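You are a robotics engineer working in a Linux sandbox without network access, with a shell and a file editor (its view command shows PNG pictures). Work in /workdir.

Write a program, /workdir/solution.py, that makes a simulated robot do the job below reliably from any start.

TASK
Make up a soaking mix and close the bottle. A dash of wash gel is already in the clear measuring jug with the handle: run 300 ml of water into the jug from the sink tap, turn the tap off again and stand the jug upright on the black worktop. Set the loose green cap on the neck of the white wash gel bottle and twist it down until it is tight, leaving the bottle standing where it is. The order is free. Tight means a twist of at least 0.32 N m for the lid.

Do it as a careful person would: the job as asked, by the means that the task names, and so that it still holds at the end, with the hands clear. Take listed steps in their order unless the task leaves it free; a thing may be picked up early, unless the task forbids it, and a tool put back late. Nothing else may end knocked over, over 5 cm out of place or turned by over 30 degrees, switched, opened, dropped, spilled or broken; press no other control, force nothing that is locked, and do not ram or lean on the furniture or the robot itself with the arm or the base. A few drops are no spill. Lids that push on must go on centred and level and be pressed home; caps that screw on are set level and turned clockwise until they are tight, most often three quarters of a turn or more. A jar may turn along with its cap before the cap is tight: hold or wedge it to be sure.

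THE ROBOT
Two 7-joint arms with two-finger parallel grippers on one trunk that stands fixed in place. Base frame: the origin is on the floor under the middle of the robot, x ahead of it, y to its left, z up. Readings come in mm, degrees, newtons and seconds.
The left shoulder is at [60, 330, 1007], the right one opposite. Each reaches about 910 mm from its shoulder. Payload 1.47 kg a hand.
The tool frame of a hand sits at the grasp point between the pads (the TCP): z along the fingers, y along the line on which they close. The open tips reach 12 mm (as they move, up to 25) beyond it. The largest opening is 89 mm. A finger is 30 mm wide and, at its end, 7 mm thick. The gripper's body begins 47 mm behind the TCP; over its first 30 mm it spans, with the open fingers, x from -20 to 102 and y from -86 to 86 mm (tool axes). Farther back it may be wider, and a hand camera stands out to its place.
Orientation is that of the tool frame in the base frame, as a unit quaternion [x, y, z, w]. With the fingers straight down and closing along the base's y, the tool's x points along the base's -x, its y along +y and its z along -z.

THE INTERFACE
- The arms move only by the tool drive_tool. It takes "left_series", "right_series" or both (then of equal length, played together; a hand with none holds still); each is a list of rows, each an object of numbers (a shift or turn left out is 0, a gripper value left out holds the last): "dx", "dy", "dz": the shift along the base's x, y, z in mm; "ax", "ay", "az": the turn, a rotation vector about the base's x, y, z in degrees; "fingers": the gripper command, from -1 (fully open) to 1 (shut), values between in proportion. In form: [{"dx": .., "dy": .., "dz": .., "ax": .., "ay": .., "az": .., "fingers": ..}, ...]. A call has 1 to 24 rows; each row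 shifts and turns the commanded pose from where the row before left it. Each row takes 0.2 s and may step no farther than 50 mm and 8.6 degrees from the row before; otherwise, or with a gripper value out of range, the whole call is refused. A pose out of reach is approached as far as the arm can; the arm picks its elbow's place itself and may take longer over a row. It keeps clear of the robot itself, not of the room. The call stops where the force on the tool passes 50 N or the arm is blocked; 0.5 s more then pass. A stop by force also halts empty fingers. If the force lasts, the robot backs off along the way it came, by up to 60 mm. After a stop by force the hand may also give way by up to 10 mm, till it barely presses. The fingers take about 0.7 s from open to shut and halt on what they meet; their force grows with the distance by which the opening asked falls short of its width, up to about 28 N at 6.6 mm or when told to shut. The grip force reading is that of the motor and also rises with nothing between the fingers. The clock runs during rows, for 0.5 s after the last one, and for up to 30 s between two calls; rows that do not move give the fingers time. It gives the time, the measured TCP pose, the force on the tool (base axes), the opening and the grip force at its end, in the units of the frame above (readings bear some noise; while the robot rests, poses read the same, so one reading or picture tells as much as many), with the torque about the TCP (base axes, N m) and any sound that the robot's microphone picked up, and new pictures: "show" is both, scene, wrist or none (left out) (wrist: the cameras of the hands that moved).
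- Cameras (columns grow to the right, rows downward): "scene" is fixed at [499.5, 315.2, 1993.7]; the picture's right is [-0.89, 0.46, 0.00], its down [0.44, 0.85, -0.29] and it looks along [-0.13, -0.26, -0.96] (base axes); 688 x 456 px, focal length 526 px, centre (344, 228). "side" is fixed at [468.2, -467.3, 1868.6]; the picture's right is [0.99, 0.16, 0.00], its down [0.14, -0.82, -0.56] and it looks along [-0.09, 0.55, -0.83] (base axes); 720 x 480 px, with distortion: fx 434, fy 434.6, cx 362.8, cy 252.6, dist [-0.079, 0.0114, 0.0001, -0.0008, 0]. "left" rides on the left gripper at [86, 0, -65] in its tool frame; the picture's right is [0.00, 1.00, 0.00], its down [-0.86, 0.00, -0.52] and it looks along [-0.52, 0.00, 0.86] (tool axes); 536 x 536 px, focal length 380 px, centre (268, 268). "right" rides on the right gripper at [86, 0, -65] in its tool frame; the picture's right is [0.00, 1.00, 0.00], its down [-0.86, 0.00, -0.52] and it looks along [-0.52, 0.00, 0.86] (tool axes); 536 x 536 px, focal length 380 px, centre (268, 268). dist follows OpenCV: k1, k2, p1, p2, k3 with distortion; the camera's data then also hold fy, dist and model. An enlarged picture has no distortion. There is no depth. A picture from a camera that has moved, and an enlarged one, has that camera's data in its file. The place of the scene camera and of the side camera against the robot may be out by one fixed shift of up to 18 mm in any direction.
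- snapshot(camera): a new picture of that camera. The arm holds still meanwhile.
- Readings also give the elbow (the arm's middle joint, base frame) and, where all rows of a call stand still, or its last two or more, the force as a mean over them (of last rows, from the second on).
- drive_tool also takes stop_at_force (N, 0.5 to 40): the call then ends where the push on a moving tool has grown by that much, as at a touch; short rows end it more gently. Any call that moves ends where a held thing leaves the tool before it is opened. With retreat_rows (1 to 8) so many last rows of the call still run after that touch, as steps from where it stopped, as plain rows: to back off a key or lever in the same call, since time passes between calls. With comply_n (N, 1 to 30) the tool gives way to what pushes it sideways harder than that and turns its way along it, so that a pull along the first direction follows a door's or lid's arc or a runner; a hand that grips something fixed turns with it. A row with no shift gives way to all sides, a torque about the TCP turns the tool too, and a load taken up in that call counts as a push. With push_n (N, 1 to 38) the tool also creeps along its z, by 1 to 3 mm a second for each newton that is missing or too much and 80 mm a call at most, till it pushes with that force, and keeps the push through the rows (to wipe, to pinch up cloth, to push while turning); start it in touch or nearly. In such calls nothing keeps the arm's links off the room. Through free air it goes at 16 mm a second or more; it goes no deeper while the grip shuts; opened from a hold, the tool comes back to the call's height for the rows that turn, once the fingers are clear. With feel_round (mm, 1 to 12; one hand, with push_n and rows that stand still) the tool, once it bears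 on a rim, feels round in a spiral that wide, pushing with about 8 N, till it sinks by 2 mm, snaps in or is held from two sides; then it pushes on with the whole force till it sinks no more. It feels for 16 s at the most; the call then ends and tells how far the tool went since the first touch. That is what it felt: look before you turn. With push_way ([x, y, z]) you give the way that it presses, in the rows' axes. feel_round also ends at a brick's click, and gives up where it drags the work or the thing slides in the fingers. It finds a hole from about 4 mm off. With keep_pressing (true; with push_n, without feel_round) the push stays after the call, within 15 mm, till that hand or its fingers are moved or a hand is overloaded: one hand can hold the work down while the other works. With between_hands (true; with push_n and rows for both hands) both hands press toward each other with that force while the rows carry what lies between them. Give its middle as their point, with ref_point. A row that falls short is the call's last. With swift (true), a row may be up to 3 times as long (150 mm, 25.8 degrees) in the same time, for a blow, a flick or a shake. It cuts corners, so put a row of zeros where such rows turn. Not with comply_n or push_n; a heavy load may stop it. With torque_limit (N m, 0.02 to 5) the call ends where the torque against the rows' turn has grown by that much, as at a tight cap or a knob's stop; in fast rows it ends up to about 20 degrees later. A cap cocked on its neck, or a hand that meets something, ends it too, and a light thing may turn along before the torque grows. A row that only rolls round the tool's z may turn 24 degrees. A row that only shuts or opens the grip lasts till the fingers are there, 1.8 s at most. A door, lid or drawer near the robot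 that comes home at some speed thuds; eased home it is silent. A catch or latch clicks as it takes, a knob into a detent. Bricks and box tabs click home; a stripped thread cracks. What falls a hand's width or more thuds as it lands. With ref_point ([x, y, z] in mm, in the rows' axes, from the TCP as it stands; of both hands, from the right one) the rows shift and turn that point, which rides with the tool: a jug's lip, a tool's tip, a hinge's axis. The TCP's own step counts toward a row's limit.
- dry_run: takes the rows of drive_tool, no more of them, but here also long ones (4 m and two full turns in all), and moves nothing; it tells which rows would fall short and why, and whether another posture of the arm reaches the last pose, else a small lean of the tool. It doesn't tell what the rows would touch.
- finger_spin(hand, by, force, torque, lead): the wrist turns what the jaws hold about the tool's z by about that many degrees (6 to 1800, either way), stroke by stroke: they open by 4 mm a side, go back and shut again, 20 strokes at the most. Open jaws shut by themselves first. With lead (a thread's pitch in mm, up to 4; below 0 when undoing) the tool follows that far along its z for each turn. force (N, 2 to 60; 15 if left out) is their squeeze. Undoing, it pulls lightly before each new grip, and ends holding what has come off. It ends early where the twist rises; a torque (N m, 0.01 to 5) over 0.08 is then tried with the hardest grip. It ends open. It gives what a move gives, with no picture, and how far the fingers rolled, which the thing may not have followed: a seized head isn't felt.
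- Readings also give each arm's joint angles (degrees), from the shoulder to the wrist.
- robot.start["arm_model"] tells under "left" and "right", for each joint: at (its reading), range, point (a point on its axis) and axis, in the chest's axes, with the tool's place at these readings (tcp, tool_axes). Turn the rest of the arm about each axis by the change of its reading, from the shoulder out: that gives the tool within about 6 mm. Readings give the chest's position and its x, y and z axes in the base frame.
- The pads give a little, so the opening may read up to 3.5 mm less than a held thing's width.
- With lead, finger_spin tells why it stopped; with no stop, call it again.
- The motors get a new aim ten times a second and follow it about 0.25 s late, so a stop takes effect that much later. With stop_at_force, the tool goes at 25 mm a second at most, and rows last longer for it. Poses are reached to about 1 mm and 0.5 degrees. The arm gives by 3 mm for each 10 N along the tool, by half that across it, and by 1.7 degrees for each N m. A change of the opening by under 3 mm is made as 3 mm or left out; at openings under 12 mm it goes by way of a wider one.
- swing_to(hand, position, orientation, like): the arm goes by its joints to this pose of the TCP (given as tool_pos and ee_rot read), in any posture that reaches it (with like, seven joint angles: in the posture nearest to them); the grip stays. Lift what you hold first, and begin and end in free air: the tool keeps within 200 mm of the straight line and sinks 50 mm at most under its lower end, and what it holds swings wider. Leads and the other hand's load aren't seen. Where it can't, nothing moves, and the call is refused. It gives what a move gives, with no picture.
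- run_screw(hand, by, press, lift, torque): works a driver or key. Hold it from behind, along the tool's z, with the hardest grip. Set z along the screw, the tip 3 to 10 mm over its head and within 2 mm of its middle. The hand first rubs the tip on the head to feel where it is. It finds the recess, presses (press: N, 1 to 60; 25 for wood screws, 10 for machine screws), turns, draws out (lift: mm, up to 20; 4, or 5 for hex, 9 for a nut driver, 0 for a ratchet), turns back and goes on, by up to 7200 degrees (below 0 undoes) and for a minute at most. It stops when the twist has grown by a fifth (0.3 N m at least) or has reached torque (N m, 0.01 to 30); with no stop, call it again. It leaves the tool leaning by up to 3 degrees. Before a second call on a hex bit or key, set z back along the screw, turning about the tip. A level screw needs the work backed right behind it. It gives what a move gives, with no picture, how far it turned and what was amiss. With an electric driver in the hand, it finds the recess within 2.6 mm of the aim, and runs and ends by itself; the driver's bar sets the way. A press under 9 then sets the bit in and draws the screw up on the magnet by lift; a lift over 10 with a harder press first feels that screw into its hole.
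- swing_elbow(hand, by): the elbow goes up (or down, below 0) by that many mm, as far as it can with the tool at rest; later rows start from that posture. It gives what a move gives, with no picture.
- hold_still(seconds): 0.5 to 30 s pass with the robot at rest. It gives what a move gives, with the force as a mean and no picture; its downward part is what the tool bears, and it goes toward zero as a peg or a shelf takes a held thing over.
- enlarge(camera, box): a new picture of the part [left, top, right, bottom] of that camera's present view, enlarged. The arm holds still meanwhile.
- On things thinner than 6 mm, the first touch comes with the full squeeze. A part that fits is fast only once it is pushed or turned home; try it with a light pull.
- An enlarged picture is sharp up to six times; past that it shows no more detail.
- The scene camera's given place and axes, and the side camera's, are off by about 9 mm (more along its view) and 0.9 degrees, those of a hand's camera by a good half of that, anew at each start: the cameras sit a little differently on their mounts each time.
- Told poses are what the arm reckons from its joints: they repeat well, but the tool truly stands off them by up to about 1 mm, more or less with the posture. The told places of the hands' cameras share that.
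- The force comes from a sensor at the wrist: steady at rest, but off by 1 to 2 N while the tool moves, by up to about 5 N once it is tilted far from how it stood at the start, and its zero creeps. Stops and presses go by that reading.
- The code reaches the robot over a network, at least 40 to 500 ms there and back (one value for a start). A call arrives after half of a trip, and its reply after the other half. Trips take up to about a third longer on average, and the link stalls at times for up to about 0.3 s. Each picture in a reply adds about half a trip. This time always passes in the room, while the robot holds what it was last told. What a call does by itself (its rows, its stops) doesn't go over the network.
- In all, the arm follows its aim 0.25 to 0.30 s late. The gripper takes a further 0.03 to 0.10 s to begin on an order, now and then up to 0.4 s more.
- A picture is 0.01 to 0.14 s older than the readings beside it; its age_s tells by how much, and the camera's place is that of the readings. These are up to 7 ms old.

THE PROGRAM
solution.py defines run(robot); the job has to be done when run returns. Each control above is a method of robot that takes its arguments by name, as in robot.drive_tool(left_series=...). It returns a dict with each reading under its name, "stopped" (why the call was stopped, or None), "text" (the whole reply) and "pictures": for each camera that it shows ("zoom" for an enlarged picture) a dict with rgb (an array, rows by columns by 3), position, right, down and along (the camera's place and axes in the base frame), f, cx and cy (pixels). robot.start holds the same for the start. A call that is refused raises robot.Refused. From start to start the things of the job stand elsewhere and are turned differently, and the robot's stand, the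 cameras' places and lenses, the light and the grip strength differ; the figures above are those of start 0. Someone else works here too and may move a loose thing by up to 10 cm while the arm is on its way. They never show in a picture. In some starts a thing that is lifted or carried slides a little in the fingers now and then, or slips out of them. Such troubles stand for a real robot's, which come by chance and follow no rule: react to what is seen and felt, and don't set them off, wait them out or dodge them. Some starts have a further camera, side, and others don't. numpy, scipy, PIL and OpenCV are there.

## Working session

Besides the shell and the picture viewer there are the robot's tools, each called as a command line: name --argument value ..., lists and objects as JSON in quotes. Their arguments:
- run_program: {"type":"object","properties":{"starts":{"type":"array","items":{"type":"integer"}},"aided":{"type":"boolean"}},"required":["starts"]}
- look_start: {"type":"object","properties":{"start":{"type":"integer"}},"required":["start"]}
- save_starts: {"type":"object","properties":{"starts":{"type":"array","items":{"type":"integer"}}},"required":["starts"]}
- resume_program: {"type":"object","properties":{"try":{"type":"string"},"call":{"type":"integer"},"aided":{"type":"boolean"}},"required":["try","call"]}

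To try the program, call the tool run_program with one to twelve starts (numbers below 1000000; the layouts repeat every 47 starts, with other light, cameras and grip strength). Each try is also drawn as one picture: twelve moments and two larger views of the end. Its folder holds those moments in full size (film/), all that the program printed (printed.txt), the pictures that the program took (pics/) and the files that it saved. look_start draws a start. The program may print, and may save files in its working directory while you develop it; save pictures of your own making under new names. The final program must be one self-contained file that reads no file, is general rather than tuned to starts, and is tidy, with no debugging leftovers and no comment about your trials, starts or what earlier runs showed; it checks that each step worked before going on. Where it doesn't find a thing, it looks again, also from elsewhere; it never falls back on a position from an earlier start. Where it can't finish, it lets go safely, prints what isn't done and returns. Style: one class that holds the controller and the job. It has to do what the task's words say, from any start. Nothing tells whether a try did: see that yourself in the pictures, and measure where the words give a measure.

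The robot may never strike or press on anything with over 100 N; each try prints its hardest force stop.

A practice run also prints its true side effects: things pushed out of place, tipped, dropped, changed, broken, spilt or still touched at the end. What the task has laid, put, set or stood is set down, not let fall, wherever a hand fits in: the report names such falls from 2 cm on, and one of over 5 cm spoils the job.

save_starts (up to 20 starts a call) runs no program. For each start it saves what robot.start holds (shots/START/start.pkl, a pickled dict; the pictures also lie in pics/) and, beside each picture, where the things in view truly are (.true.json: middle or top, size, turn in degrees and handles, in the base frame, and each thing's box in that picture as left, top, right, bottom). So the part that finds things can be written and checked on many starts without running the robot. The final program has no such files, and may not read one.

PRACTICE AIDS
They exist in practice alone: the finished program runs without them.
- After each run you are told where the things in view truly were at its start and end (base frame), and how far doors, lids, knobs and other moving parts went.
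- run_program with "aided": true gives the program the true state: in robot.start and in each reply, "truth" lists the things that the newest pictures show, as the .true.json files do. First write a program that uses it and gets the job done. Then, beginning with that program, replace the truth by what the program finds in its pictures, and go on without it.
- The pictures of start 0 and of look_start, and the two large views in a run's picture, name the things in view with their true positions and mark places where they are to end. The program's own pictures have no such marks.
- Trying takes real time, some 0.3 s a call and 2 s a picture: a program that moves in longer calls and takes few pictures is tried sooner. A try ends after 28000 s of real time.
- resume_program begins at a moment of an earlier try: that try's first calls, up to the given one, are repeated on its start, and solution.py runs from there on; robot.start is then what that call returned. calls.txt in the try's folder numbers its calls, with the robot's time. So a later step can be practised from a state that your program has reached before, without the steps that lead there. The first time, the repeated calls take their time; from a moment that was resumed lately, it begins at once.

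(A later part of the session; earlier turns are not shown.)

run_program --starts '[152,103,147,66,22,210,211,212,213,214,215,216]'

```text
start 152: the program ran to its end; ended at 316 s after 183 calls; force stops 0; side effects: none; picture: runs/038_start152/film.png
truly, at the start (base frame, mm): measuring jug middle [636.0, 11.0, 985.0], turned 146.0 degrees; black worktop top [580.0, 600.0, 920.0], turned -90.0 degrees; wash gel bottle middle [333.0, 4.0, 1019.0], turned 65.0 degrees; dosing cup middle [614.0, 150.0, 955.0], turned -90.0 degrees; lid middle [520.0, 300.0, 928.0], turned -90.0 degrees
truly, at the end (base frame, mm): measuring jug middle [710.0, 286.0, 985.0], turned 172.0 degrees; black worktop top [580.0, 600.0, 920.0], turned -90.0 degrees; wash gel bottle middle [332.0, 4.0, 1019.0], turned 52.0 degrees; lid middle [332.0, 4.0, 1114.0], turned -19.0 degrees; sink tap middle [724.0, -333.0, 997.0], turned to -0.0 degrees (shut 0.0, open 50.0)
truly, parts that move: sink tap turns from 0 (shut) to 50 (open) degrees: -0 at the start, -0 to 0.2 on the way, -0 at the end
Water in the jug: 300 ml. Twist on the cap: 0.40 N m.

start 103: the program ran to its end; ended at 334 s after 168 calls; force stops 0; side effects: none; picture: runs/038_start103/film.png
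truly, at the start (base frame, mm): measuring jug middle [595.0, 75.0, 985.0], turned -20.0 degrees; wash gel bottle middle [445.0, 351.0, 1019.0], turned -108.0 degrees; tumble dryer power key middle [354.0, 223.0, 808.0], slid to -0.0 (shut 0.0, open 3.0); lid middle [570.0, 400.0, 928.0], turned -90.0 degrees
truly, at the end (base frame, mm): measuring jug middle [553.0, 188.0, 985.0], turned 11.0 degrees; wash gel bottle middle [444.0, 353.0, 1019.0], turned -109.0 degrees; lid middle [444.0, 353.0, 1114.0], turned 3.0 degrees; sink tap middle [774.0, -233.0, 997.0], turned to -0.0 degrees (shut 0.0, open 50.0)
truly, parts that move: tumble dryer power key slides from 0 (shut) to 3 (open) mm: -0 at the start, -0 to -0 on the way, -0 at the end; sink tap turns from 0 (shut) to 50 (open) degrees: -0 at the start, -0 to 0.5 on the way, -0 at the end; tumble dryer buzzer key slides from 0 (shut) to 3 (open) mm: -0 at the start, -0 to -0 on the way, -0 at the end; tumble dryer time key slides from 0 (shut) to 3 (open) mm: -0 at the start, -0 to -0 on the way, -0 at the end; tumble dryer level key slides from 0 (shut) to 3 (open) mm: -0 at the start, -0 to -0 on the way, -0 at the end; tumble dryer delay key slides from 0 (shut) to 3 (open) mm: -0 at the start, -0 to -0 on the way, -0 at the end; tumble dryer programme dial turns from -144 (shut) to 144 (open) degrees: 0 at the start, 0 to 0 on the way, 0 at the end
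Water in the jug: 304 ml. Twist on the cap: 0.48 N m.

start 147: the program ran to its end; ended at 321 s after 174 calls; force stops 0; side effects: none; picture: runs/038_start147/film.png
truly, at the start (base frame, mm): measuring jug middle [610.0, 103.0, 985.0], turned -96.0 degrees; black worktop top [630.0, 700.0, 920.0], turned -90.0 degrees; wash gel bottle middle [699.0, 413.0, 1019.0], turned 37.0 degrees; lid middle [570.0, 400.0, 928.0], turned -90.0 degrees; sink tap middle [774.0, -233.0, 997.0], turned to -0.0 degrees (shut 0.0, open 50.0)
truly, at the end (base frame, mm): measuring jug middle [474.0, 557.0, 985.0], turned 30.0 degrees; black worktop top [630.0, 700.0, 920.0], turned -90.0 degrees; wash gel bottle middle [701.0, 415.0, 1019.0], turned 22.0 degrees; lid middle [701.0, 415.0, 1114.0], turned 26.0 degrees; sink tap middle [774.0, -233.0, 997.0], turned to -0.0 degrees (shut 0.0, open 50.0)
truly, parts that move: sink tap turns from 0 (shut) to 50 (open) degrees: -0 at the start, -0 to 0.3 on the way, -0 at the end; tumble dryer buzzer key slides from 0 (shut) to 3 (open) mm: -0 at the start, -0 to -0 on the way, -0 at the end; tumble dryer time key slides from 0 (shut) to 3 (open) mm: -0 at the start, -0 to -0 on the way, -0 at the end; tumble dryer level key slides from 0 (shut) to 3 (open) mm: -0 at the start, -0 to -0 on the way, -0 at the end; tumble dryer programme dial turns from -144 (shut) to 144 (open) degrees: 0 at the start, 0 to 0 on the way, 0 at the end
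Water in the jug: 297 ml. Twist on the cap: 0.36 N m.

start 66: the program ran to its end; ended at 311 s after 186 calls; force stops 0; side effects: none; picture: runs/038_start66/film.png
truly, at the start (base frame, mm): measuring jug middle [385.0, -4.0, 985.0], turned 175.0 degrees; wash gel bottle middle [491.0, 144.0, 1019.0], turned 153.0 degrees
truly, at the end (base frame, mm): measuring jug middle [710.0, 322.0, 985.0], turned 180.0 degrees; wash gel bottle middle [492.0, 145.0, 1019.0], turned 153.0 degrees; lid middle [492.0, 145.0, 1114.0], turned 0.0 degrees; sink tap middle [724.0, -333.0, 997.0], turned to -0.0 degrees (shut 0.0, open 50.0); navy iron cord middle [729.0, 4.0, 1609.0]
truly, parts that move: sink tap turns from 0 (shut) to 50 (open) degrees: -0 at the start, -0 to -0 on the way, -0 at the end
Water in the jug: 301 ml. Twist on the cap: 0.51 N m.

start 22: the program ran to its end; ended at 301 s after 181 calls; force stops 0; side effects: none; picture: runs/038_start22/film.png
truly, at the start (base frame, mm): measuring jug middle [504.0, 61.0, 985.0], turned 126.0 degrees; black worktop top [630.0, 600.0, 920.0], turned -90.0 degrees; wash gel bottle middle [744.0, 357.0, 1019.0], turned 138.0 degrees; lid middle [570.0, 300.0, 928.0], turned -90.0 degrees; tumble dryer power key middle [354.0, 123.0, 808.0], slid to -0.0 (shut 0.0, open 3.0)
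truly, at the end (base frame, mm): measuring jug middle [671.0, 92.0, 985.0], turned 157.0 degrees; black worktop top [630.0, 600.0, 920.0], turned -90.0 degrees; wash gel bottle middle [746.0, 361.0, 1019.0], turned 114.0 degrees; sink tap middle [774.0, -333.0, 997.0], turned to -0.0 degrees (shut 0.0, open 50.0); lid middle [746.0, 361.0, 1114.0], turned -9.0 degrees; navy iron cord middle [779.0, 4.0, 1609.0]
truly, parts that move: tumble dryer power key slides from 0 (shut) to 3 (open) mm: -0 at the start, -0 to -0 on the way, -0 at the end; sink tap turns from 0 (shut) to 50 (open) degrees: -0 at the start, -0 to -0 on the way, -0 at the end
Water in the jug: 299 ml. Twist on the cap: 0.46 N m.

start 210: the program ran to its end; ended at 351 s after 192 calls; force stops 0; side effects: none; picture: runs/038_start210/film.png
truly, at the start (base frame, mm): measuring jug middle [504.0, 61.0, 985.0], turned 126.0 degrees; black worktop top [630.0, 600.0, 920.0], turned -90.0 degrees; wash gel bottle middle [744.0, 357.0, 1019.0], turned 138.0 degrees
truly, at the end (base frame, mm): measuring jug middle [669.0, 90.0, 985.0], turned 158.0 degrees; black worktop top [630.0, 600.0, 920.0], turned -90.0 degrees; wash gel bottle middle [744.0, 358.0, 1019.0], turned 118.0 degrees; lid middle [744.0, 358.0, 1114.0], turned -3.0 degrees; sink tap middle [774.0, -333.0, 997.0], turned to 0.0 degrees (shut 0.0, open 50.0); navy iron cord middle [779.0, 4.0, 1609.0]
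truly, parts that move: sink tap turns from 0 (shut) to 50 (open) degrees: -0 at the start, -0 to -0 on the way, 0 at the end
Water in the jug: 302 ml. Twist on the cap: 0.43 N m.

start 211: the program ran to its end; ended at 299 s after 177 calls; force stops 0; side effects: none; picture: runs/038_start211/film.png
truly, at the start (base frame, mm): measuring jug middle [586.0, 147.0, 985.0], turned -114.0 degrees; black worktop top [580.0, 650.0, 920.0], turned -90.0 degrees; wash gel bottle middle [418.0, 162.0, 1019.0], turned 114.0 degrees
truly, at the end (base frame, mm): measuring jug middle [623.0, 124.0, 985.0], turned -19.0 degrees; black worktop top [580.0, 650.0, 920.0], turned -90.0 degrees; wash gel bottle middle [417.0, 163.0, 1019.0], turned 114.0 degrees; lid middle [417.0, 163.0, 1114.0], turned -19.0 degrees; sink tap middle [724.0, -283.0, 997.0], turned to -0.0 degrees (shut 0.0, open 50.0); laundry soap bar middle [755.0, -385.0, 969.0], turned -95.0 degrees; navy iron cord middle [729.0, 54.0, 1609.0]; navy dry iron dial middle [743.0, -198.0, 1722.0], turned to 0.0 degrees (shut 0.0, open 210.0)
truly, parts that move: sink tap turns from 0 (shut) to 50 (open) degrees: -0 at the start, -0 to -0 on the way, -0 at the end; navy dry iron dial turns from 0 (shut) to 210 (open) degrees: 0 at the start, 0 to 0 on the way, 0 at the end
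Water in the jug: 300 ml. Twist on the cap: 0.45 N m.

start 212: the program ran to its end; ended at 266 s after 163 calls; force stops 0; side effects: none; picture: runs/038_start212/film.png
truly, at the start (base frame, mm): measuring jug middle [632.0, 37.0, 985.0], turned -88.0 degrees; black worktop top [630.0, 650.0, 920.0], turned -90.0 degrees; wash gel bottle middle [475.0, 187.0, 1019.0], turned -36.0 degrees; dosing cup middle [641.0, 200.0, 955.0], turned -90.0 degrees; lid middle [570.0, 350.0, 928.0], turned -90.0 degrees
truly, at the end (base frame, mm): measuring jug middle [798.0, 338.0, 985.0], turned 10.0 degrees; black worktop top [630.0, 650.0, 920.0], turned -90.0 degrees; wash gel bottle middle [471.0, 187.0, 1019.0], turned -36.0 degrees; lid middle [471.0, 187.0, 1114.0], turned -10.0 degrees; sink tap middle [774.0, -283.0, 997.0], turned to -0.0 degrees (shut 0.0, open 50.0)
truly, parts that move: sink tap turns from 0 (shut) to 50 (open) degrees: -0 at the start, -0 to 0.6 on the way, -0 at the end
Water in the jug: 298 ml. Twist on the cap: 0.43 N m.

start 213: the program ran to its end; ended at 340 s after 183 calls; force stops 0; side effects: none; picture: runs/038_start213/film.png
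truly, at the start (base frame, mm): measuring jug middle [547.0, 23.0, 985.0], turned -1.0 degrees; black worktop top [630.0, 650.0, 920.0], turned -90.0 degrees; wash gel bottle middle [541.0, 190.0, 1019.0], turned -156.0 degrees; dosing cup middle [642.0, 200.0, 955.0], turned -90.0 degrees; lid middle [570.0, 350.0, 928.0], turned -90.0 degrees; tumble dryer power key middle [354.0, 173.0, 808.0], slid to -0.0 (shut 0.0, open 3.0)
truly, at the end (base frame, mm): measuring jug middle [798.0, 348.0, 985.0], turned 49.0 degrees; black worktop top [630.0, 650.0, 920.0], turned -90.0 degrees; wash gel bottle middle [539.0, 192.0, 1019.0], turned -155.0 degrees; lid middle [539.0, 192.0, 1114.0], turned -20.0 degrees; sink tap middle [774.0, -283.0, 997.0], turned to -0.0 degrees (shut 0.0, open 50.0)
truly, parts that move: tumble dryer power key slides from 0 (shut) to 3 (open) mm: -0 at the start, -0 to -0 on the way, -0 at the end; sink tap turns from 0 (shut) to 50 (open) degrees: -0 at the start, -0 to 0.1 on the way, -0 at the end
Water in the jug: 301 ml. Twist on the cap: 0.50 N m.

start 214: the program ran to its end; ended at 332 s after 178 calls; force stops 0; side effects: none; picture: runs/038_start214/film.png
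truly, at the start (base frame, mm): measuring jug middle [636.0, 48.0, 985.0], turned -165.0 degrees; wash gel bottle middle [477.0, 72.0, 1019.0], turned -83.0 degrees; lid middle [570.0, 350.0, 928.0], turned -90.0 degrees
truly, at the end (base frame, mm): measuring jug middle [750.0, 369.0, 985.0], turned -171.0 degrees; wash gel bottle middle [476.0, 73.0, 1019.0], turned -84.0 degrees; lid middle [476.0, 73.0, 1114.0], turned 2.0 degrees; sink tap middle [774.0, -283.0, 997.0], turned to -0.0 degrees (shut 0.0, open 50.0)
truly, parts that move: sink tap turns from 0 (shut) to 50 (open) degrees: -0 at the start, -0 to 0.1 on the way, -0 at the end
Water in the jug: 300 ml. Twist on the cap: 0.50 N m.

start 215: the program ran to its end; ended at 333 s after 164 calls; force stops 0; side effects: none; picture: runs/038_start215/film.png
truly, at the start (base frame, mm): measuring jug middle [673.0, 45.0, 985.0], turned -21.0 degrees; wash gel bottle middle [456.0, 197.0, 1019.0], turned -166.0 degrees
truly, at the end (base frame, mm): measuring jug middle [644.0, 84.0, 985.0], turned -7.0 degrees; wash gel bottle middle [454.0, 198.0, 1019.0], turned -166.0 degrees; lid middle [454.0, 198.0, 1114.0], turned -4.0 degrees; sink tap middle [824.0, -333.0, 997.0], turned to -0.0 degrees (shut 0.0, open 50.0)
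truly, parts that move: sink tap turns from 0 (shut) to 50 (open) degrees: -0 at the start, -0 to -0 on the way, -0 at the end; tumble dryer programme dial turns from -144 (shut) to 144 (open) degrees: 0 at the start, 0 to 0 on the way, 0 at the end
Water in the jug: 302 ml. Twist on the cap: 0.44 N m.

start 216: the program ran to its end; ended at 289 s after 175 calls; force stops 0; side effects: none; picture: runs/038_start216/film.png
truly, at the start (base frame, mm): measuring jug middle [422.0, 198.0, 985.0], turned -168.0 degrees; black worktop top [630.0, 650.0, 920.0], turned -90.0 degrees; wash gel bottle middle [432.0, 359.0, 1019.0], turned -137.0 degrees; lid middle [570.0, 350.0, 928.0], turned -90.0 degrees; tumble dryer power key middle [354.0, 173.0, 808.0], slid to -0.0 (shut 0.0, open 3.0); dosing cup middle [675.0, 200.0, 955.0], turned -90.0 degrees; sink tap middle [774.0, -283.0, 997.0], turned to -0.0 degrees (shut 0.0, open 50.0)
truly, at the end (base frame, mm): measuring jug middle [479.0, 120.0, 985.0], turned -142.0 degrees; black worktop top [630.0, 650.0, 920.0], turned -90.0 degrees; wash gel bottle middle [432.0, 358.0, 1019.0], turned -138.0 degrees; lid middle [432.0, 358.0, 1114.0], turned 11.0 degrees; sink tap middle [774.0, -283.0, 997.0], turned to -0.0 degrees (shut 0.0, open 50.0)
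truly, parts that move: tumble dryer power key slides from 0 (shut) to 3 (open) mm: -0 at the start, -0 to -0 on the way, -0 at the end; sink tap turns from 0 (shut) to 50 (open) degrees: -0 at the start, -0 to 0.1 on the way, -0 at the end
Water in the jug: 297 ml. Twist on the cap: 0.48 N m.
```

```bash
cd /workdir; ls; cat mk.sh; wc -l src/*.py; ./mk.sh; wc -l solution.py; python3 -c "import ast;ast.parse(open('solution.py').read())"; awk 'length>120' solution.py | wc -l
```

```text
__pycache__
dev
mk.sh
old
pics
runs
shots
solution.py
src
start0
#!/bin/bash
cd /workdir
cat src/[a-z]_*.py "$@" > solution.py && python3 -m py_compile solution.py
  217 src/a_head.py
  162 src/b_see.py
  243 src/c_ctrl.py
  178 src/d_see.py
  126 src/e_jug.py
  336 src/f_cap.py
    4 src/z_run.py
 1266 total
1266 solution.py
0
```

```bash
cd /workdir; cat src/a_head.py src/b_see.py src/c_ctrl.py
```

```text
"""Runs 300 ml of tap water into the measuring jug and screws the cap onto the wash gel bottle.

Lengths are in mm, angles in degrees, forces in N and torques in N m. A pose is a pair (place, axes).
"""
import contextlib
import itertools

import cv2
import numpy as np
from scipy.spatial.transform import Rotation

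LEFT, RIGHT = "left", "right"
JUG, BOTTLE, CAPPED, CAP, CUP, TAP = "jug", "bottle", "capped bottle", "cap", "cup", "tap"
UP = np.array([0.0, 0.0, 1.0])

# The job.
WATER, WATER_TOLERANCE, WATER_WEIGHT = 300.0, 8.0, 0.00981
LEVER_LIFT, LEVER_PRESS, FOAM_TIME = 11.0, 4.0, 4.0
TIGHT = 0.32
ATTEMPTS = 8
CARRY_HEIGHT = 32.0

# Capping: tilts of the hand, and the openings that go round the cap, hold it and let go of it. A bottle that only the
# worktop holds gets a part of the thread's three quarters of a turn from the fingers, and the rest from the palm.
CAP_TILTS, CAP_APPROACH, CAP_WIDTHS, CAP_RELEASE = (0, 15, 25, 35, 45), 58, (34, 42), 52
FREE_TURN, PALM_PUSH = 225.0, 45.5

# Where the cap passes from hand to hand, and the roll of the left and the right hand there.
HANDOVER, HANDOVER_ROLLS = np.array([470.0, 80.0, 1310.0]), (-45, -45)

# The robot: the widest opening, how far the arm gives for each newton and how far it may give at rest, and in the
# tool frame the place of the force sensor and a hand camera's place and axes (right, down, along).
ROW_TIME, OPEN, GIVE, MOST_GIVE = 0.2, 88.8, 0.85, 35.0
SENSOR_PLACE = np.array([0.0, 0.0, -165.0])
CAMERA_PLACE = np.array([86.0, 0.0, -65.0])
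CAMERA_AXES = np.array([[0.0, 1.0, 0.0], [-0.856, 0.0, -0.517], [-0.517, 0.0, 0.856]]).T

# The arm: the least bend of the elbow in a plan and in a move, the wrist's place behind and beside the TCP and its
# easy reach, and balls that cover forearm and elbow (from the wrist: along the forearm's axis, as a share of the way
# to the elbow, outward along the wrist's axis and along the elbow's, and the radius).
PLANNED_BEND, LEAST_BEND = 42.0, 28.0
WRIST_BEHIND, WRIST_BESIDE, WRIST_REACH = 247.0, 76.0, 628.0
FOREARM = np.array([(along, 0, 0, 0, 50) for along in range(0, 343, 57)]
                   + [(along, 0, 50, 0, 50) for along in (0, 60, 120)]
                   + [(0, 1, 0, 0, 60), (0, 1, 0, 82, 54), (275, 0, 0, 82, 54)])

# In the tool frame: the middle of the palm's edge, and the edges of an open finger that the hand's camera sees.
PALM_EDGE = np.array([-19.0, 0.0, -47.0])
FINGER_EDGES = np.array([((-14.7, 44.4, -22), (-14.7, 44.4, 7)), ((-9, 44.5, 11.4), (10, 44.5, 11.4)),
                         ((14, 47, 11.9), (14, 50.5, 11.9)), ((15, 51.7, 9), (15, 51.7, 1)),
                         ((15, 52.25, -3.5), (15, 52.7, -14))])

# The least heights of the ways between two poses.
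DETOURS = (0, 1200, 1290, 1380)

# Where the hand cameras look from (eye, target and facing), in rounds; a later round is for what is still missing.
SINK_VIEWS = [[((470, -260, 1430), (600, -230, 920), 0), ((560, -400, 1420), (690, -240, 920), 15)],
              [((430, -150, 1430), (640, -260, 920), 0), ((430, -420, 1430), (620, -300, 920), 25)]]
WORKTOP_VIEWS = [[((420, 380, 1420), (450, 390, 920), 0), ((580, 390, 1390), (630, 400, 920), 0),
                  ((580, 130, 1390), (630, 100, 920), -20), ((420, 110, 1420), (450, 80, 920), -20)],
                 [((450, 0, 1400), (540, -60, 920), -40), ((600, 260, 1380), (790, 250, 920), 0),
                  ((380, 250, 1420), (390, 250, 920), 0), ((420, 540, 1410), (450, 620, 920), 20),
                  ((570, 520, 1380), (700, 620, 920), 20)]]
PARKING = {LEFT: WORKTOP_VIEWS[0][0], RIGHT: ((550, -230, 1430), (720, -230, 920), 0)}

# The loose things: radii, and heights above the floor as they stand on the worktop.
WORKTOP = 920.0
JUG_RADIUS, JUG_TOP, JUG_SLOPE, GEL_LEVEL = 52.5, 1050.0, 0.061, 925.0
JUG_HANDLE = [((55, 0, 1030), (90, 0, 1030), 8), ((90, 0, 1030), (90, 0, 955), 8)]
BOTTLE_RADIUS, BOTTLE_SHOULDER, COLLAR_RADIUS, COLLAR_TOP = 33.0, 1050.0, 18.0, 1100.0
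MOUTH_RADIUS, NECK_RADIUS, NECK_TOP, CAPPED_TOP = 14.6, 15.4, 1118.0, 1123.0
CAP_RADIUS, CAP_HEIGHT, CAP_OVERLAP = 19.0, 16.0, 9.5
CUP_RADIUS, CUP_TOP = 30.0, 990.0

# The sink unit in its own frame: the origin is on the floor under the tap, and x points to the back wall.
SINK_TOP, SINK, BASIN = 922.0, (-367, 99, -282, 184), (-335, -61, -245, 147)
SPOUT = (-217, -22, 1124)
LEVER_PIVOT, LEVER_GRIP = (0, -59, 992), (-69, -59, 1008)
LEVER_GRIP_AXES = Rotation.from_euler("yx", (30, -120), degrees=True).as_matrix()
TAP_BEND = [(-108.5 * (1 - np.cos(a)), -11 * (1 - np.cos(a)), 1130 + 104 * np.sin(a)) for a in np.linspace(0, np.pi, 7)]
TAP_RODS = [((0, 0, 920), (0, 0, 1030), 22), ((0, 0, 1030), TAP_BEND[0], 12), ((0, 0, 992), (0, -52, 992), 20),
            ((0, -59, 1000), (-83, -59, 1008), 12)] + [(a, b, 12) for a, b in zip(TAP_BEND, TAP_BEND[1:])]
SOAP_DISH, SOAP_RADIUS = (20, -155, 990), 62.0
WORKTOP_FRONT, BACK_WALL, SIDE_WALL, SHELF_FRONT, SHELF_BOTTOM = -460.0, 109.0, -394.0, -131.0, 1560.0
STANDS = {LEFT: [(x, y, 0) for x in range(-340, 1, 40) for y in range(360, 881, 40)],
          RIGHT: [(x, y, 0) for x in range(-380, -139, 40) for y in range(250, 451, 40)]}


def unit(v):
    v = np.asarray(v, float)
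    return v / np.maximum(np.linalg.norm(v, axis=-1, keepdims=True), 1e-9)


def heading(angle):
    """The level unit vector (or vectors) at this azimuth."""
    a = np.radians(angle)
    return np.stack([np.cos(a), np.sin(a), np.zeros_like(a)], -1)


def azimuth(v):
    return float(np.degrees(np.arctan2(v[1], v[0])))


def wrap(angle):
    return (angle + 180) % 360 - 180


def turn(vector):
    """The rotation matrix of a rotation vector."""
    return cv2.Rodrigues(np.radians(np.asarray(vector, float)))[0]


def turn_between(start, end):
    """The rotation vector that takes one orientation to another."""
    return Rotation.from_matrix(end @ start.T).as_rotvec(degrees=True)


def placed(points, place):
    """Points of a thing's own frame in the base frame; the place is x, y and the turn about the vertical."""
    return np.asarray(points, float) @ turn(UP * place[2]).T + (place[0], place[1], 0)


def pose_of(place):
    return np.r_[place[:2], 0.0], turn(UP * place[2])


def shifted(pose, by):
    return pose[0] + by, pose[1]


def backed(pose, by):
    """The pose drawn back along its fingers."""
    return shifted(pose, -by * pose[1][:, 2])


def swivelled(pose, centre, rotation):
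    """The pose after a turn about a point."""
    return centre + turn(rotation) @ (pose[0] - centre), turn(rotation) @ pose[1]


def leaning(facing, tilt):
    """A tool that points down with its camera on the side `facing`, its tips swung that way by `tilt`."""
    return turn(UP * facing) @ turn((0, -tilt, 0)) @ np.diag([1.0, -1.0, -1.0])


def looking(eye, target, facing):
    """The tool pose that has its camera at `eye`, aimed at `target`, with the picture's top toward `facing`."""
    along = unit(np.subtract(target, eye))
    down = unit(along * (along @ heading(facing)) - heading(facing))
    axes = np.array([np.cross(down, along), down, along]).T @ CAMERA_AXES.T
    return np.asarray(eye, float) - axes @ CAMERA_PLACE, axes


def glide(start, end, long_way=False, step=35.0, swivel=7.0):
    """The poses on the straight way to another pose; a turn about the vertical keeps a held thing level."""
    (p0, a0), (p1, a1) = start, end
    twist = wrap(2 * azimuth(Rotation.from_matrix(a1 @ a0.T).as_quat()[:1:-1]))
    swing = turn_between(a0, turn(-UP * twist) @ a1)
    if long_way:
        twist -= np.copysign(360.0, twist)
    n = int(max(np.linalg.norm(p1 - p0) / step, np.hypot(np.linalg.norm(swing), twist) / swivel)) + 1
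    return [(p0 + (p1 - p0) * t, turn(UP * twist * t) @ turn(swing * t) @ a0) for t in np.arange(1, n + 1) / n]


def rows_apart(start, end):
    """The distance between two poses, in the longest steps that a row may take with some margin."""
    return max(np.linalg.norm(end[0] - start[0]) / 44, np.linalg.norm(turn_between(start[1], end[1])) / 8)


def thinned(poses):
    """The way from the first pose through the others, in steps that are neither too long nor needlessly short."""
    way = poses[:1]
    for pose, following in zip(poses[1:], poses[2:] + [None]):
        if following is None or rows_apart(way[-1], following) > 1:
            way += [pose] if rows_apart(way[-1], pose) <= 1 else glide(way[-1], pose)
    return way[1:]


def tip_depth(gap):
    """How far the finger tips reach past the TCP at this opening."""
    return np.sqrt(55.0 ** 2 - (gap / 2 - 9) ** 2) - 30.2


def hand_balls(gap):
    """Balls (x, y, z, radius) in the tool frame that cover the hand at this opening."""
    tip = tip_depth(gap)
    balls = [(93, 0, -82, 22), (62, 0, -106, 13), (-38, 0, -102, 25), (0, 0, -70, 28), (0, 0, -170, 52),
             (0, 0, -215, 46), (0, 0, -252, 46)]
    for side in (-1, 1):
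        for x in (-10, 10):
            balls.append((x, side * (gap / 2 + 3.5), tip - 6, 6))
            balls += [(x, side * (gap / 2 + 6.5), tip - back, 7.5) for back in (19, 31, 43)]
        balls += [(0, side * (gap / 2 + 12), tip - 56, 15), (0, side * (42 + 0.38 * gap), -46 - 0.25 * gap, 13),
                  (0, side * 30, -70, 29), (0, side * 26, -100, 34), (0, side * 20, -128, 40)]
    return np.array(balls, float)


def surface_radius(level):
    """The radius of the liquid's surface where it has this height in the standing jug."""
    return JUG_RADIUS - (JUG_TOP - level) * JUG_SLOPE


def water_at(level):
    """The ml of water that raise the surface from the gel's level to this one."""
    return np.pi * (surface_radius(level) ** 3 - surface_radius(GEL_LEVEL) ** 3) / (3000 * JUG_SLOPE)


def level_of(water):
    levels = np.arange(WORKTOP, JUG_TOP)
    return np.interp(water, water_at(levels), levels)


def jug_balls(place, grip):
    """Balls in the tool frame that cover the jug standing at `place` in a hand at the pose `grip`."""
    points = [heading(a) * (32 + z / 14) + UP * (WORKTOP + z) for a in range(0, 360, 45) for z in (15, 48, 82, 115)]
    points += [(85, 0, z) for z in (960, 985, 1010, 1030)]
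    return np.c_[(placed(points, place) - grip[0]) @ grip[1], np.full(len(points), 15.0)]


# ---- Seeing. An outline is an array of points with their tangents, running anticlockwise as the camera sees it.
# A mark is an outline with the layer of the picture that shows it, and how it shows there.

def circle(radius, height, n=48):
    angles = np.arange(n) * 360 / n
    return np.c_[heading(angles) * radius + UP * height, heading(angles + 90)]


def segments(ends, spacing):
    parts = []
    for start, end in np.array(ends, float):
        points = np.linspace(start, end, int(np.linalg.norm(end - start) / spacing) + 2)
        parts.append(np.c_[points, np.broadcast_to(unit(end - start), points.shape)])
    return np.concatenate(parts)


def rectangle(front, back, right, left, height, corner):
    """The straight parts of a level rectangle with round corners."""
    corners = np.array([(front, right, height), (back, right, height), (back, left, height), (front, left, height)])
    sides = zip(corners, np.roll(corners, -1, 0))
    return segments([(a + corner * unit(b - a), b - corner * unit(b - a)) for a, b in sides], 30)


def moved(outline, pose):
    return np.c_[outline[:, :3] @ pose[1].T + pose[0], outline[:, 3:] @ pose[1].T]


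def bright_line(inside, middle, outside):
    return middle - np.maximum(inside, outside)


def more_inside(inside, _, outside):
    return inside - outside


def less_inside(inside, _, outside):
    return outside - inside


def develop(rgb):
    """The layers of a picture: its brightness, red part and greenness, and the level of light they are judged by."""
    rgb = cv2.GaussianBlur(np.float32(rgb), (0, 0), 0.6)
    grey = rgb.mean(2)
    red, green, blue = np.moveaxis(rgb / np.median((rgb + 1) / (grey[..., None] + 1), (0, 1)), 2, 0)
    return dict(grey=grey, red=red, green=green - (red + blue) / 2, level=cv2.GaussianBlur(grey, (0, 0), 3) + 15)


def sample(view, layer, points):
    """A layer's values where a two-dimensional array of points appears in the view; NaN outside the picture."""
    x, y, depth = np.moveaxis(np.float32((points - view["eye"]) @ view["axes"]), -1, 0)
    scale = np.where(depth > 1, view["f"] / np.maximum(depth, 1), np.float32(1e4))
    return cv2.remap(view[layer], x * scale + (view["cx"] - 0.5), y * scale + (view["cy"] - 0.5), cv2.INTER_LINEAR,
                     borderMode=cv2.BORDER_CONSTANT, borderValue=np.nan)


def find_edges(view, outline, layer, shows, reach):
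    """For each point of an outline: the way across it, the size of a pixel there, and how many pixels off and how
    clear (0 to 1) the best edge within reach is."""
    points, tangents = outline[:, :3], outline[:, 3:]
    rays = points - view["eye"]
    across, pixel = unit(np.cross(rays, tangents)), rays @ view["axes"][:, 2] / view["f"]
    width = int(6 + 5 / pixel.mean()) if shows is bright_line else 5
    offsets = np.arange(-4 * reach - width, 4 * reach + width + 1) / 4
    grid = points[:, None] + np.einsum("n,m,nk->nmk", pixel, offsets, across)
    along = (tangents * pixel[:, None])[:, None]
    profiles = np.mean([sample(view, layer, grid + k * along) for k in (-1.5, 0, 1.5)], 0)
    response = np.nan_to_num(shows(profiles[:, :-2 * width], profiles[:, width:-width], profiles[:, 2 * width:]))
    level = np.nan_to_num(sample(view, "level", points[:, None])[:, 0], nan=np.inf)
    best = response.argmax(1)
    clear = np.tanh(np.maximum(response.max(1), 0) / level * 6) * (best > 0) * (best < 8 * reach)
    return across, pixel, offsets[width:-width][best], clear


def align(view, marks, pose, freedom, reaches):
    """Fits marks, given in a frame at `pose`, to the view. The frame may shift along and turn about its own axes by
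    about `freedom`. Returns its pose and the share of the marks that is seen there."""
    spread, change, fitted = np.r_[freedom, 0.7], np.zeros(7), pose
    for reach in reaches:
        rows, misses, clears = [], [], []
        for outline, layer, shows in marks:
            across, pixel, miss, clear = find_edges(view, moved(outline, fitted), layer, shows, reach)
            across = across @ fitted[1] / pixel[:, None]
            rows.append(np.c_[across, np.radians(np.cross(outline[:, :3], across)), np.ones(len(pixel))])
            misses.append(miss)
            clears.append(clear)
        rows, clears = np.concatenate(rows), np.concatenate(clears)
        misses = np.concatenate(misses) + rows[:, :6] @ change[:6]
        for tolerance in np.geomspace(reach, 0.3 + reach / 8, 6):
            weights = clears / (1 + ((misses - rows @ change) / tolerance) ** 2) ** 2
            weighted = (rows * spread).T * weights / (0.3 + tolerance)
            change = spread * np.linalg.solve(weighted @ (rows * spread) + np.eye(7), weighted @ misses)
        fitted = pose[0] + pose[1] @ change[:3], pose[1] @ turn(change[3:6])
    return fitted, np.mean(clears * (np.abs(misses - rows @ change) < 1.5))
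< truncated lines 313-352 >
... = cv2.GaussianBlur(np.prod(scores, 0) ** (1 / len(scores)), (3, 3), 0.6)
    best = np.unravel_index(score.argmax(), score.shape)
    return centre[:2] + (np.array(best) - size // 2) * step, float(score[best])


def locate(view, name, near=None):
    """The place of a standing thing in this view, anywhere or near a place, and the share of it that is seen."""
    marks, along = marks_of(name), view["axes"][:, 2]
    drop = view["eye"][2] - marks[0][0][0, 2]
    centre, reach = (view["eye"] - along * drop / along[2], 0.75 * drop) if near is None else (near, 40)
    spot, score = search(view, marks, centre, reach, max(drop / 230, 0.8))
    spot = np.r_[spot, 0.0]
    (spot, axes), share = align(view, marks_of(name, view["eye"] - spot), pose_of(spot),
                                (4, 4, 0, 0, 0, 2 * (name == TAP)), (8, 5, 3))
    return np.r_[spot[:2], azimuth(axes[:, 0])], min(share, 2.5 * score)


def handle_azimuth(views, place):
    """The side of the jug on which its handle shows as a bright bar."""
    angles, score = np.arange(0, 360, 2.0), 0.0
    bar = segments([rod[:2] for rod in JUG_HANDLE], 7)[1:]
    outlines = np.array([moved(bar, pose_of((*place[:2], angle))) for angle in angles])
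    for view in views:
        points = outlines[..., :3]
        across = unit(np.cross(points - view["eye"], outlines[..., 3:])) * 11
        response = bright_line(*(sample(view, "grey", points + k * across) for k in (-1, 0, 1)))
        score += np.nansum(np.tanh(2 * response / sample(view, "level", points)), 1)
    return angles[np.argmax(score + np.roll(score, 1) + np.roll(score, -1))]


class SoakingMix:
    """The controller of both arms, and the job. A step that goes wrong raises RuntimeError."""

    def __init__(self, robot):
        self.robot = robot
        self.state = robot.start
        chest, chest_axes = np.array(self.state["chest position"]), np.array(self.state["chest axes"])
        self.arms = {hand: dict(at=np.array(m["at"]), limits=np.array(m["range"]).T,
                                points=chest + np.array(m["point"]) @ chest_axes,
                                axes=unit(np.array(m["axis"]) @ chest_axes),
                                tcp=chest + np.array(m["tcp"]) @ chest_axes,
                                tool=(np.array(m["tool_axes"]) @ chest_axes).T)
                     for hand, m in robot.start["arm_model"].items()}
        self.mounts = {}        # of each hand's camera: its pose in the tool frame
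        self.places = {}        # of each standing thing: x, y and its turn
        self.ways_out = {}      # of each hand that is at a thing: the opening and the shift (tool axes) that free it
        self.held = None        # what is carried: its name, where it stood, and the pose that took it
        self.carrier = LEFT     # the hand that carries it
        self.water = 0.0
        self.tare = 0.0         # the weight, in ml of water, that the left hand would bear with no water in the jug
        self.level_bias = 0.0   # how much too high the levels are seen in the held jug
        self.tap_is_shut = True
        self.may_hold_bottle = True
        self.cap_is_on = False
        self.cap_turn = 0.0     # how far the fingers have turned the cap since it was set on
        self.tightness = 0.0

    # ---- Readings and plain moves

    def reading(self, hand, name):
        return np.array(self.state[f"{hand}_{name}"], float)

    def pose(self, hand):
        return self.reading(hand, "tool_pos"), Rotation.from_quat(self.reading(hand, "ee_rot")).as_matrix()

    def posture(self, hand):
        return self.pose(hand), self.reading(hand, "joint angles")

    def gap(self, hand):
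        return float(self.reading(hand, "finger_gap"))

    def rest(self, seconds=0.5):
        self.state = self.robot.hold_still(seconds=seconds)

    @staticmethod
    def row(shift=(0, 0, 0), rotation=(0, 0, 0)):
        return dict(zip(("dx", "dy", "dz", "ax", "ay", "az"), map(float, (*shift, *rotation))))

    def drive(self, hand, rows, **options):
        """Plays rows of any number. Returns why they were stopped, or None."""
        for first in range(0, len(rows), 24):
            self.state = self.robot.drive_tool(**{f"{hand}_series": rows[first:first + 24]}, **options)
            if self.state["stopped"]:
                break
        return self.state["stopped"]

    def follow(self, hand, poses, **options):
        """Goes through these poses. Returns why it was stopped, or None."""
        poses = [self.pose(hand)] + list(poses)
        rows = [self.row(p1 - p0, turn_between(a0, a1)) for (p0, a0), (p1, a1) in zip(poses, poses[1:])]
        return self.drive(hand, rows, **options)

    def move(self, hand, pose, step=15.0, **options):
        """Goes straight to a pose. Returns why it was stopped, or None."""
        return self.follow(hand, glide(self.pose(hand), pose, step=step), **options)

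    def settle(self, hand, pose, within):
        """Trims the tool's place. Each move lands with some scatter, so only a part of the miss is taken up."""
        for _ in range(5):
            miss = pose[0] - self.pose(hand)[0]
            if np.linalg.norm(miss) < within:
                return
            self.drive(hand, [self.row(miss - unit(miss) * min(np.linalg.norm(miss) / 2, 0.6))])

    def reach_for(self, hand, pose, what):
        """Takes the open fingers straight to a pose at a thing, feeling for anything in the way."""
        start = self.pose(hand)[0]
        stopped = self.move(hand, pose, 5.0, stop_at_force=6.0)
        self.note_way_out(hand, self.gap(hand), start - self.pose(hand)[0])
        if stopped or np.linalg.norm(self.pose(hand)[0] - pose[0]) > 5:
            raise RuntimeError(f"the {hand} hand did not get to the {what}")
        self.settle(hand, pose, 1.0)

    def grasp(self, hand, what, narrowest, widest):
        self.set_fingers(hand, 0)
        if not narrowest < self.gap(hand) < widest:
            raise RuntimeError(f"the fingers did not close on the {what}")

    def note_way_out(self, hand, gap, shift):
        self.ways_out[hand] = gap, shift @ self.pose(hand)[1]

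    def withdraw(self, hand):
        """Opens a hand that is at a thing, and draws it out."""
        if hand in self.ways_out:
            gap, shift = self.ways_out.pop(hand)
            self.set_fingers(hand, gap)
            self.move(hand, shifted(self.pose(hand), self.pose(hand)[1] @ shift))

    def swivel(self, hand, centre, rotation, step, **options):
        """Turns the tool about a point, in one call. Returns why it was stopped, or None."""
        n = min(24, int(np.linalg.norm(rotation) / step) + 1)
        return self.drive(hand, [self.row(rotation=rotation / n)] * n,
                          ref_point=(centre - self.pose(hand)[0]).tolist(), **options)

    def set_fingers(self, hand, gap):
        self.drive(hand, [dict(fingers=float(np.clip(1 - 2 * gap / OPEN, -1, 1)))])

    # ---- Kinematics and planning

    def forward(self, hand, joints):
        """The tool's place and axes, and each joint's point and axis, at these joint angles."""
        arm = self.arms[hand]
        rotation, shift, points, axes = np.eye(3), np.zeros(3), [], []
        for point, axis, angle in zip(arm["points"], arm["axes"], joints - arm["at"]):
            points.append(rotation @ point + shift)
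            axes.append(rotation @ axis)
            rotation = rotation @ turn(axis * angle)
            shift = points[-1] - rotation @ point
        return rotation @ arm["tcp"] + shift, rotation @ arm["tool"], np.array(points), np.array(axes)

    def inverse(self, hand, pose, joints, bend):
        """Joint angles close to these that reach the pose with a bent elbow and clear of the stops, or None."""
        low, high = self.arms[hand]["limits"] + [[8], [-8]]
        low[3] = bend
        low, high, start = np.minimum(low, joints), np.maximum(high, joints), joints
        for _ in range(15):
            place, tool, points, axes = self.forward(hand, joints)
            miss = np.r_[(pose[0] - place) / 300, cv2.Rodrigues(pose[1] @ tool.T)[0].ravel()]
            if np.abs(miss).max() < 2e-3:
                return joints if np.abs(joints - start).max() < 35 else None
            jacobian = np.r_[np.cross(axes, place - points).T / 300, axes.T]
            step = np.degrees(jacobian.T @ np.linalg.solve(jacobian @ jacobian.T + 5e-4 * np.eye(6), miss))
            joints = np.clip(joints + step * min(1, 20 / np.abs(step).max()), low, high)
        return None

    def shoulder(self, hand):
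        return self.arms[hand]["points"][1]

    def body(self, hand, pose, joints, balls):
        """The balls of the hand at this pose in the base frame, with those of forearm and elbow if joints are given."""
        balls = np.c_[pose[0] + balls[:, :3] @ pose[1].T, balls[:, 3]]
        if joints is None:
            return balls
        _, _, points, axes = self.forward(hand, joints)
        forearm = points[3] - points[4]
        along, outward = unit(axes[4] * (axes[4] @ forearm)), 1 if hand == LEFT else -1
        centres = points[4] + FOREARM[:, :4] @ (along, forearm, outward * axes[5], outward * axes[3])
        return np.r_[balls, np.c_[centres, FOREARM[:, 4]]]

    def clearance(self, hand, balls, skip=()):
        """The least distance from these balls to the room, the other arm and the things not named in `skip`."""
        points, other = balls[:, :3], LEFT if hand == RIGHT else RIGHT
        rods = [(b[:3], b[:3], b[3]) for b in self.body(other, *self.posture(other), hand_balls(self.gap(other)))]
        rods += [(self.shoulder(h) - 300 * UP, self.shoulder(h), 75) for h in (LEFT, RIGHT)]
        gaps, before_worktop = [], 0
        drums = {JUG: [(JUG_RADIUS + 2, JUG_TOP)], CUP: [(CUP_RADIUS, CUP_TOP)],
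                 CAP: [(CAP_RADIUS, WORKTOP + CAP_HEIGHT)],
                 BOTTLE: [(BOTTLE_RADIUS, BOTTLE_SHOULDER + 15), (CAP_RADIUS + 3, NECK_TOP + 6)]}
        drums = [(self.places[name], *size) for name in drums if name in self.places and name not in skip
                 for size in drums[name]]
        for name, shape in ((JUG, JUG_HANDLE), (TAP, TAP_RODS)):
            if name in self.places:
                rods += [(*placed((a, b), self.places[name]), radius) for a, b, radius in shape]
        if TAP in self.places:
            x, y, z = ((points - placed((0, 0, 0), self.places[TAP])) @ turn(UP * self.places[TAP][2])).T
            gaps += [BACK_WALL - x, y - SIDE_WALL, np.maximum(SHELF_FRONT - x, SHELF_BOTTOM - z)]
            drums.append((placed(SOAP_DISH, self.places[TAP]), SOAP_RADIUS, SOAP_DISH[2]))
            before_worktop = np.maximum(WORKTOP_FRONT - x, 0)
        if WORKTOP not in skip:
            gaps.append(np.hypot(before_worktop, np.maximum(points[:, 2] - WORKTOP, 0)))
        for place, radius, top in drums:
            beside = np.linalg.norm(points[:, :2] - place[:2], axis=1) - radius
            gaps.append(np.hypot(np.maximum(beside, 0), np.maximum(points[:, 2] - top, 0)))
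        starts, ends, radii = map(np.array, zip(*rods))
        offsets, spans = points[:, None] - starts, ends - starts
        along = np.clip(np.sum(offsets * spans, 2) / np.maximum(np.sum(spans ** 2, 1), 1), 0, 1)
        gaps.append(np.min(np.linalg.norm(offsets - along[..., None] * spans, axis=2) - radii, 1))
        return np.min(np.min(gaps, 0) - balls[:, 3])

    def trace(self, hand, posture, poses, balls, skip=(), bend=PLANNED_BEND):
        """The posture at the end of these poses and the clearance along them; None and -inf if out of reach."""
        joints, bodies = posture[1], []
        for pose in poses:
            joints = self.inverse(hand, pose, joints, bend)
            if joints is None:
                return None, -np.inf
            bodies.append(self.body(hand, pose, joints, balls))
        return (poses[-1], joints), self.clearance(hand, np.concatenate(bodies), skip)

    def straight(self, hand, posture, goal, balls, skip=()):
        """The posture after a straight move, or None if that move is not free."""
        if posture is None:
            return None
        end, room = self.trace(hand, posture, glide(posture[0], goal, step=20.0), balls, skip)
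        return end if room > 6 else None

    def within_reach(self, hand, pose):
        """The pose, drawn toward the shoulder as far as it takes to keep the elbow bent."""
        arm = backed(pose, WRIST_BEHIND)[0] - self.shoulder(hand)
        x, y, z = arm @ pose[1]
        return shifted(pose, -unit(arm) * max(np.hypot(np.hypot(x, y) - WRIST_BESIDE, z) - WRIST_REACH, 0))

    def route(self, hand, posture, goal, balls, detours=DETOURS, bend=PLANNED_BEND):
        """The poses of a free way to the goal, direct or over the things, and the posture there; or two Nones."""
        best = None, None
        if posture is None or self.clearance(hand, self.body(hand, goal, None, balls)) < 0:
            return best
        ends = min(self.clearance(hand, self.body(hand, *end, balls)) for end in (posture, (goal, None)))
        most_room = min(6, ends - 2)
        for long_way, height in itertools.product((False, True), detours):
            start, end = [shifted(pose, UP * max(height - pose[0][2], 0)) for pose in (posture[0], goal)]
            poses = glide(start, end, long_way)
            if height:
                poses = glide(posture[0], start) + poses + glide(end, goal)
                poses = thinned([posture[0]] + [self.within_reach(hand, pose) for pose in poses] + [goal])
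            there, room = self.trace(hand, posture, poses, balls, bend=bend)
            if room > most_room:
                best, most_room = (poses, there), room
            if most_room > min(35, ends - 2) and best[0]:
                break
        return best

    def loaded(self, hand):
        """The balls in the tool frame that cover a hand and, if it holds that, the jug."""
        balls = hand_balls(self.gap(hand))
        return np.r_[balls, jug_balls(*self.held[1:])] if hand == LEFT and self.held and self.held[0] == JUG else balls

    def travel(self, hand, goal, detours=DETOURS):
        """Takes the hand, with what it carries, along a free way to the goal. If it is stopped, it goes back."""
        balls = self.loaded(hand)
        poses = (self.route(hand, self.posture(hand), goal, balls, detours)[0]
                 or self.route(hand, self.posture(hand), goal, balls, detours, LEAST_BEND)[0])
        if poses is None:
            raise RuntimeError(f"the {hand} hand finds no free way")
        back = poses[::-1] + [self.pose(hand)]
        stopped = self.follow(hand, poses)
        self.check_held()
        if stopped or np.linalg.norm(self.pose(hand)[0] - goal[0]) > 10:
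            nearest = np.argmin([rows_apart(self.pose(hand), pose) for pose in back])
            self.follow(hand, thinned([self.pose(hand)] + back[nearest:]))
            raise RuntimeError(f"the {hand} hand did not arrive: {stopped}")
```

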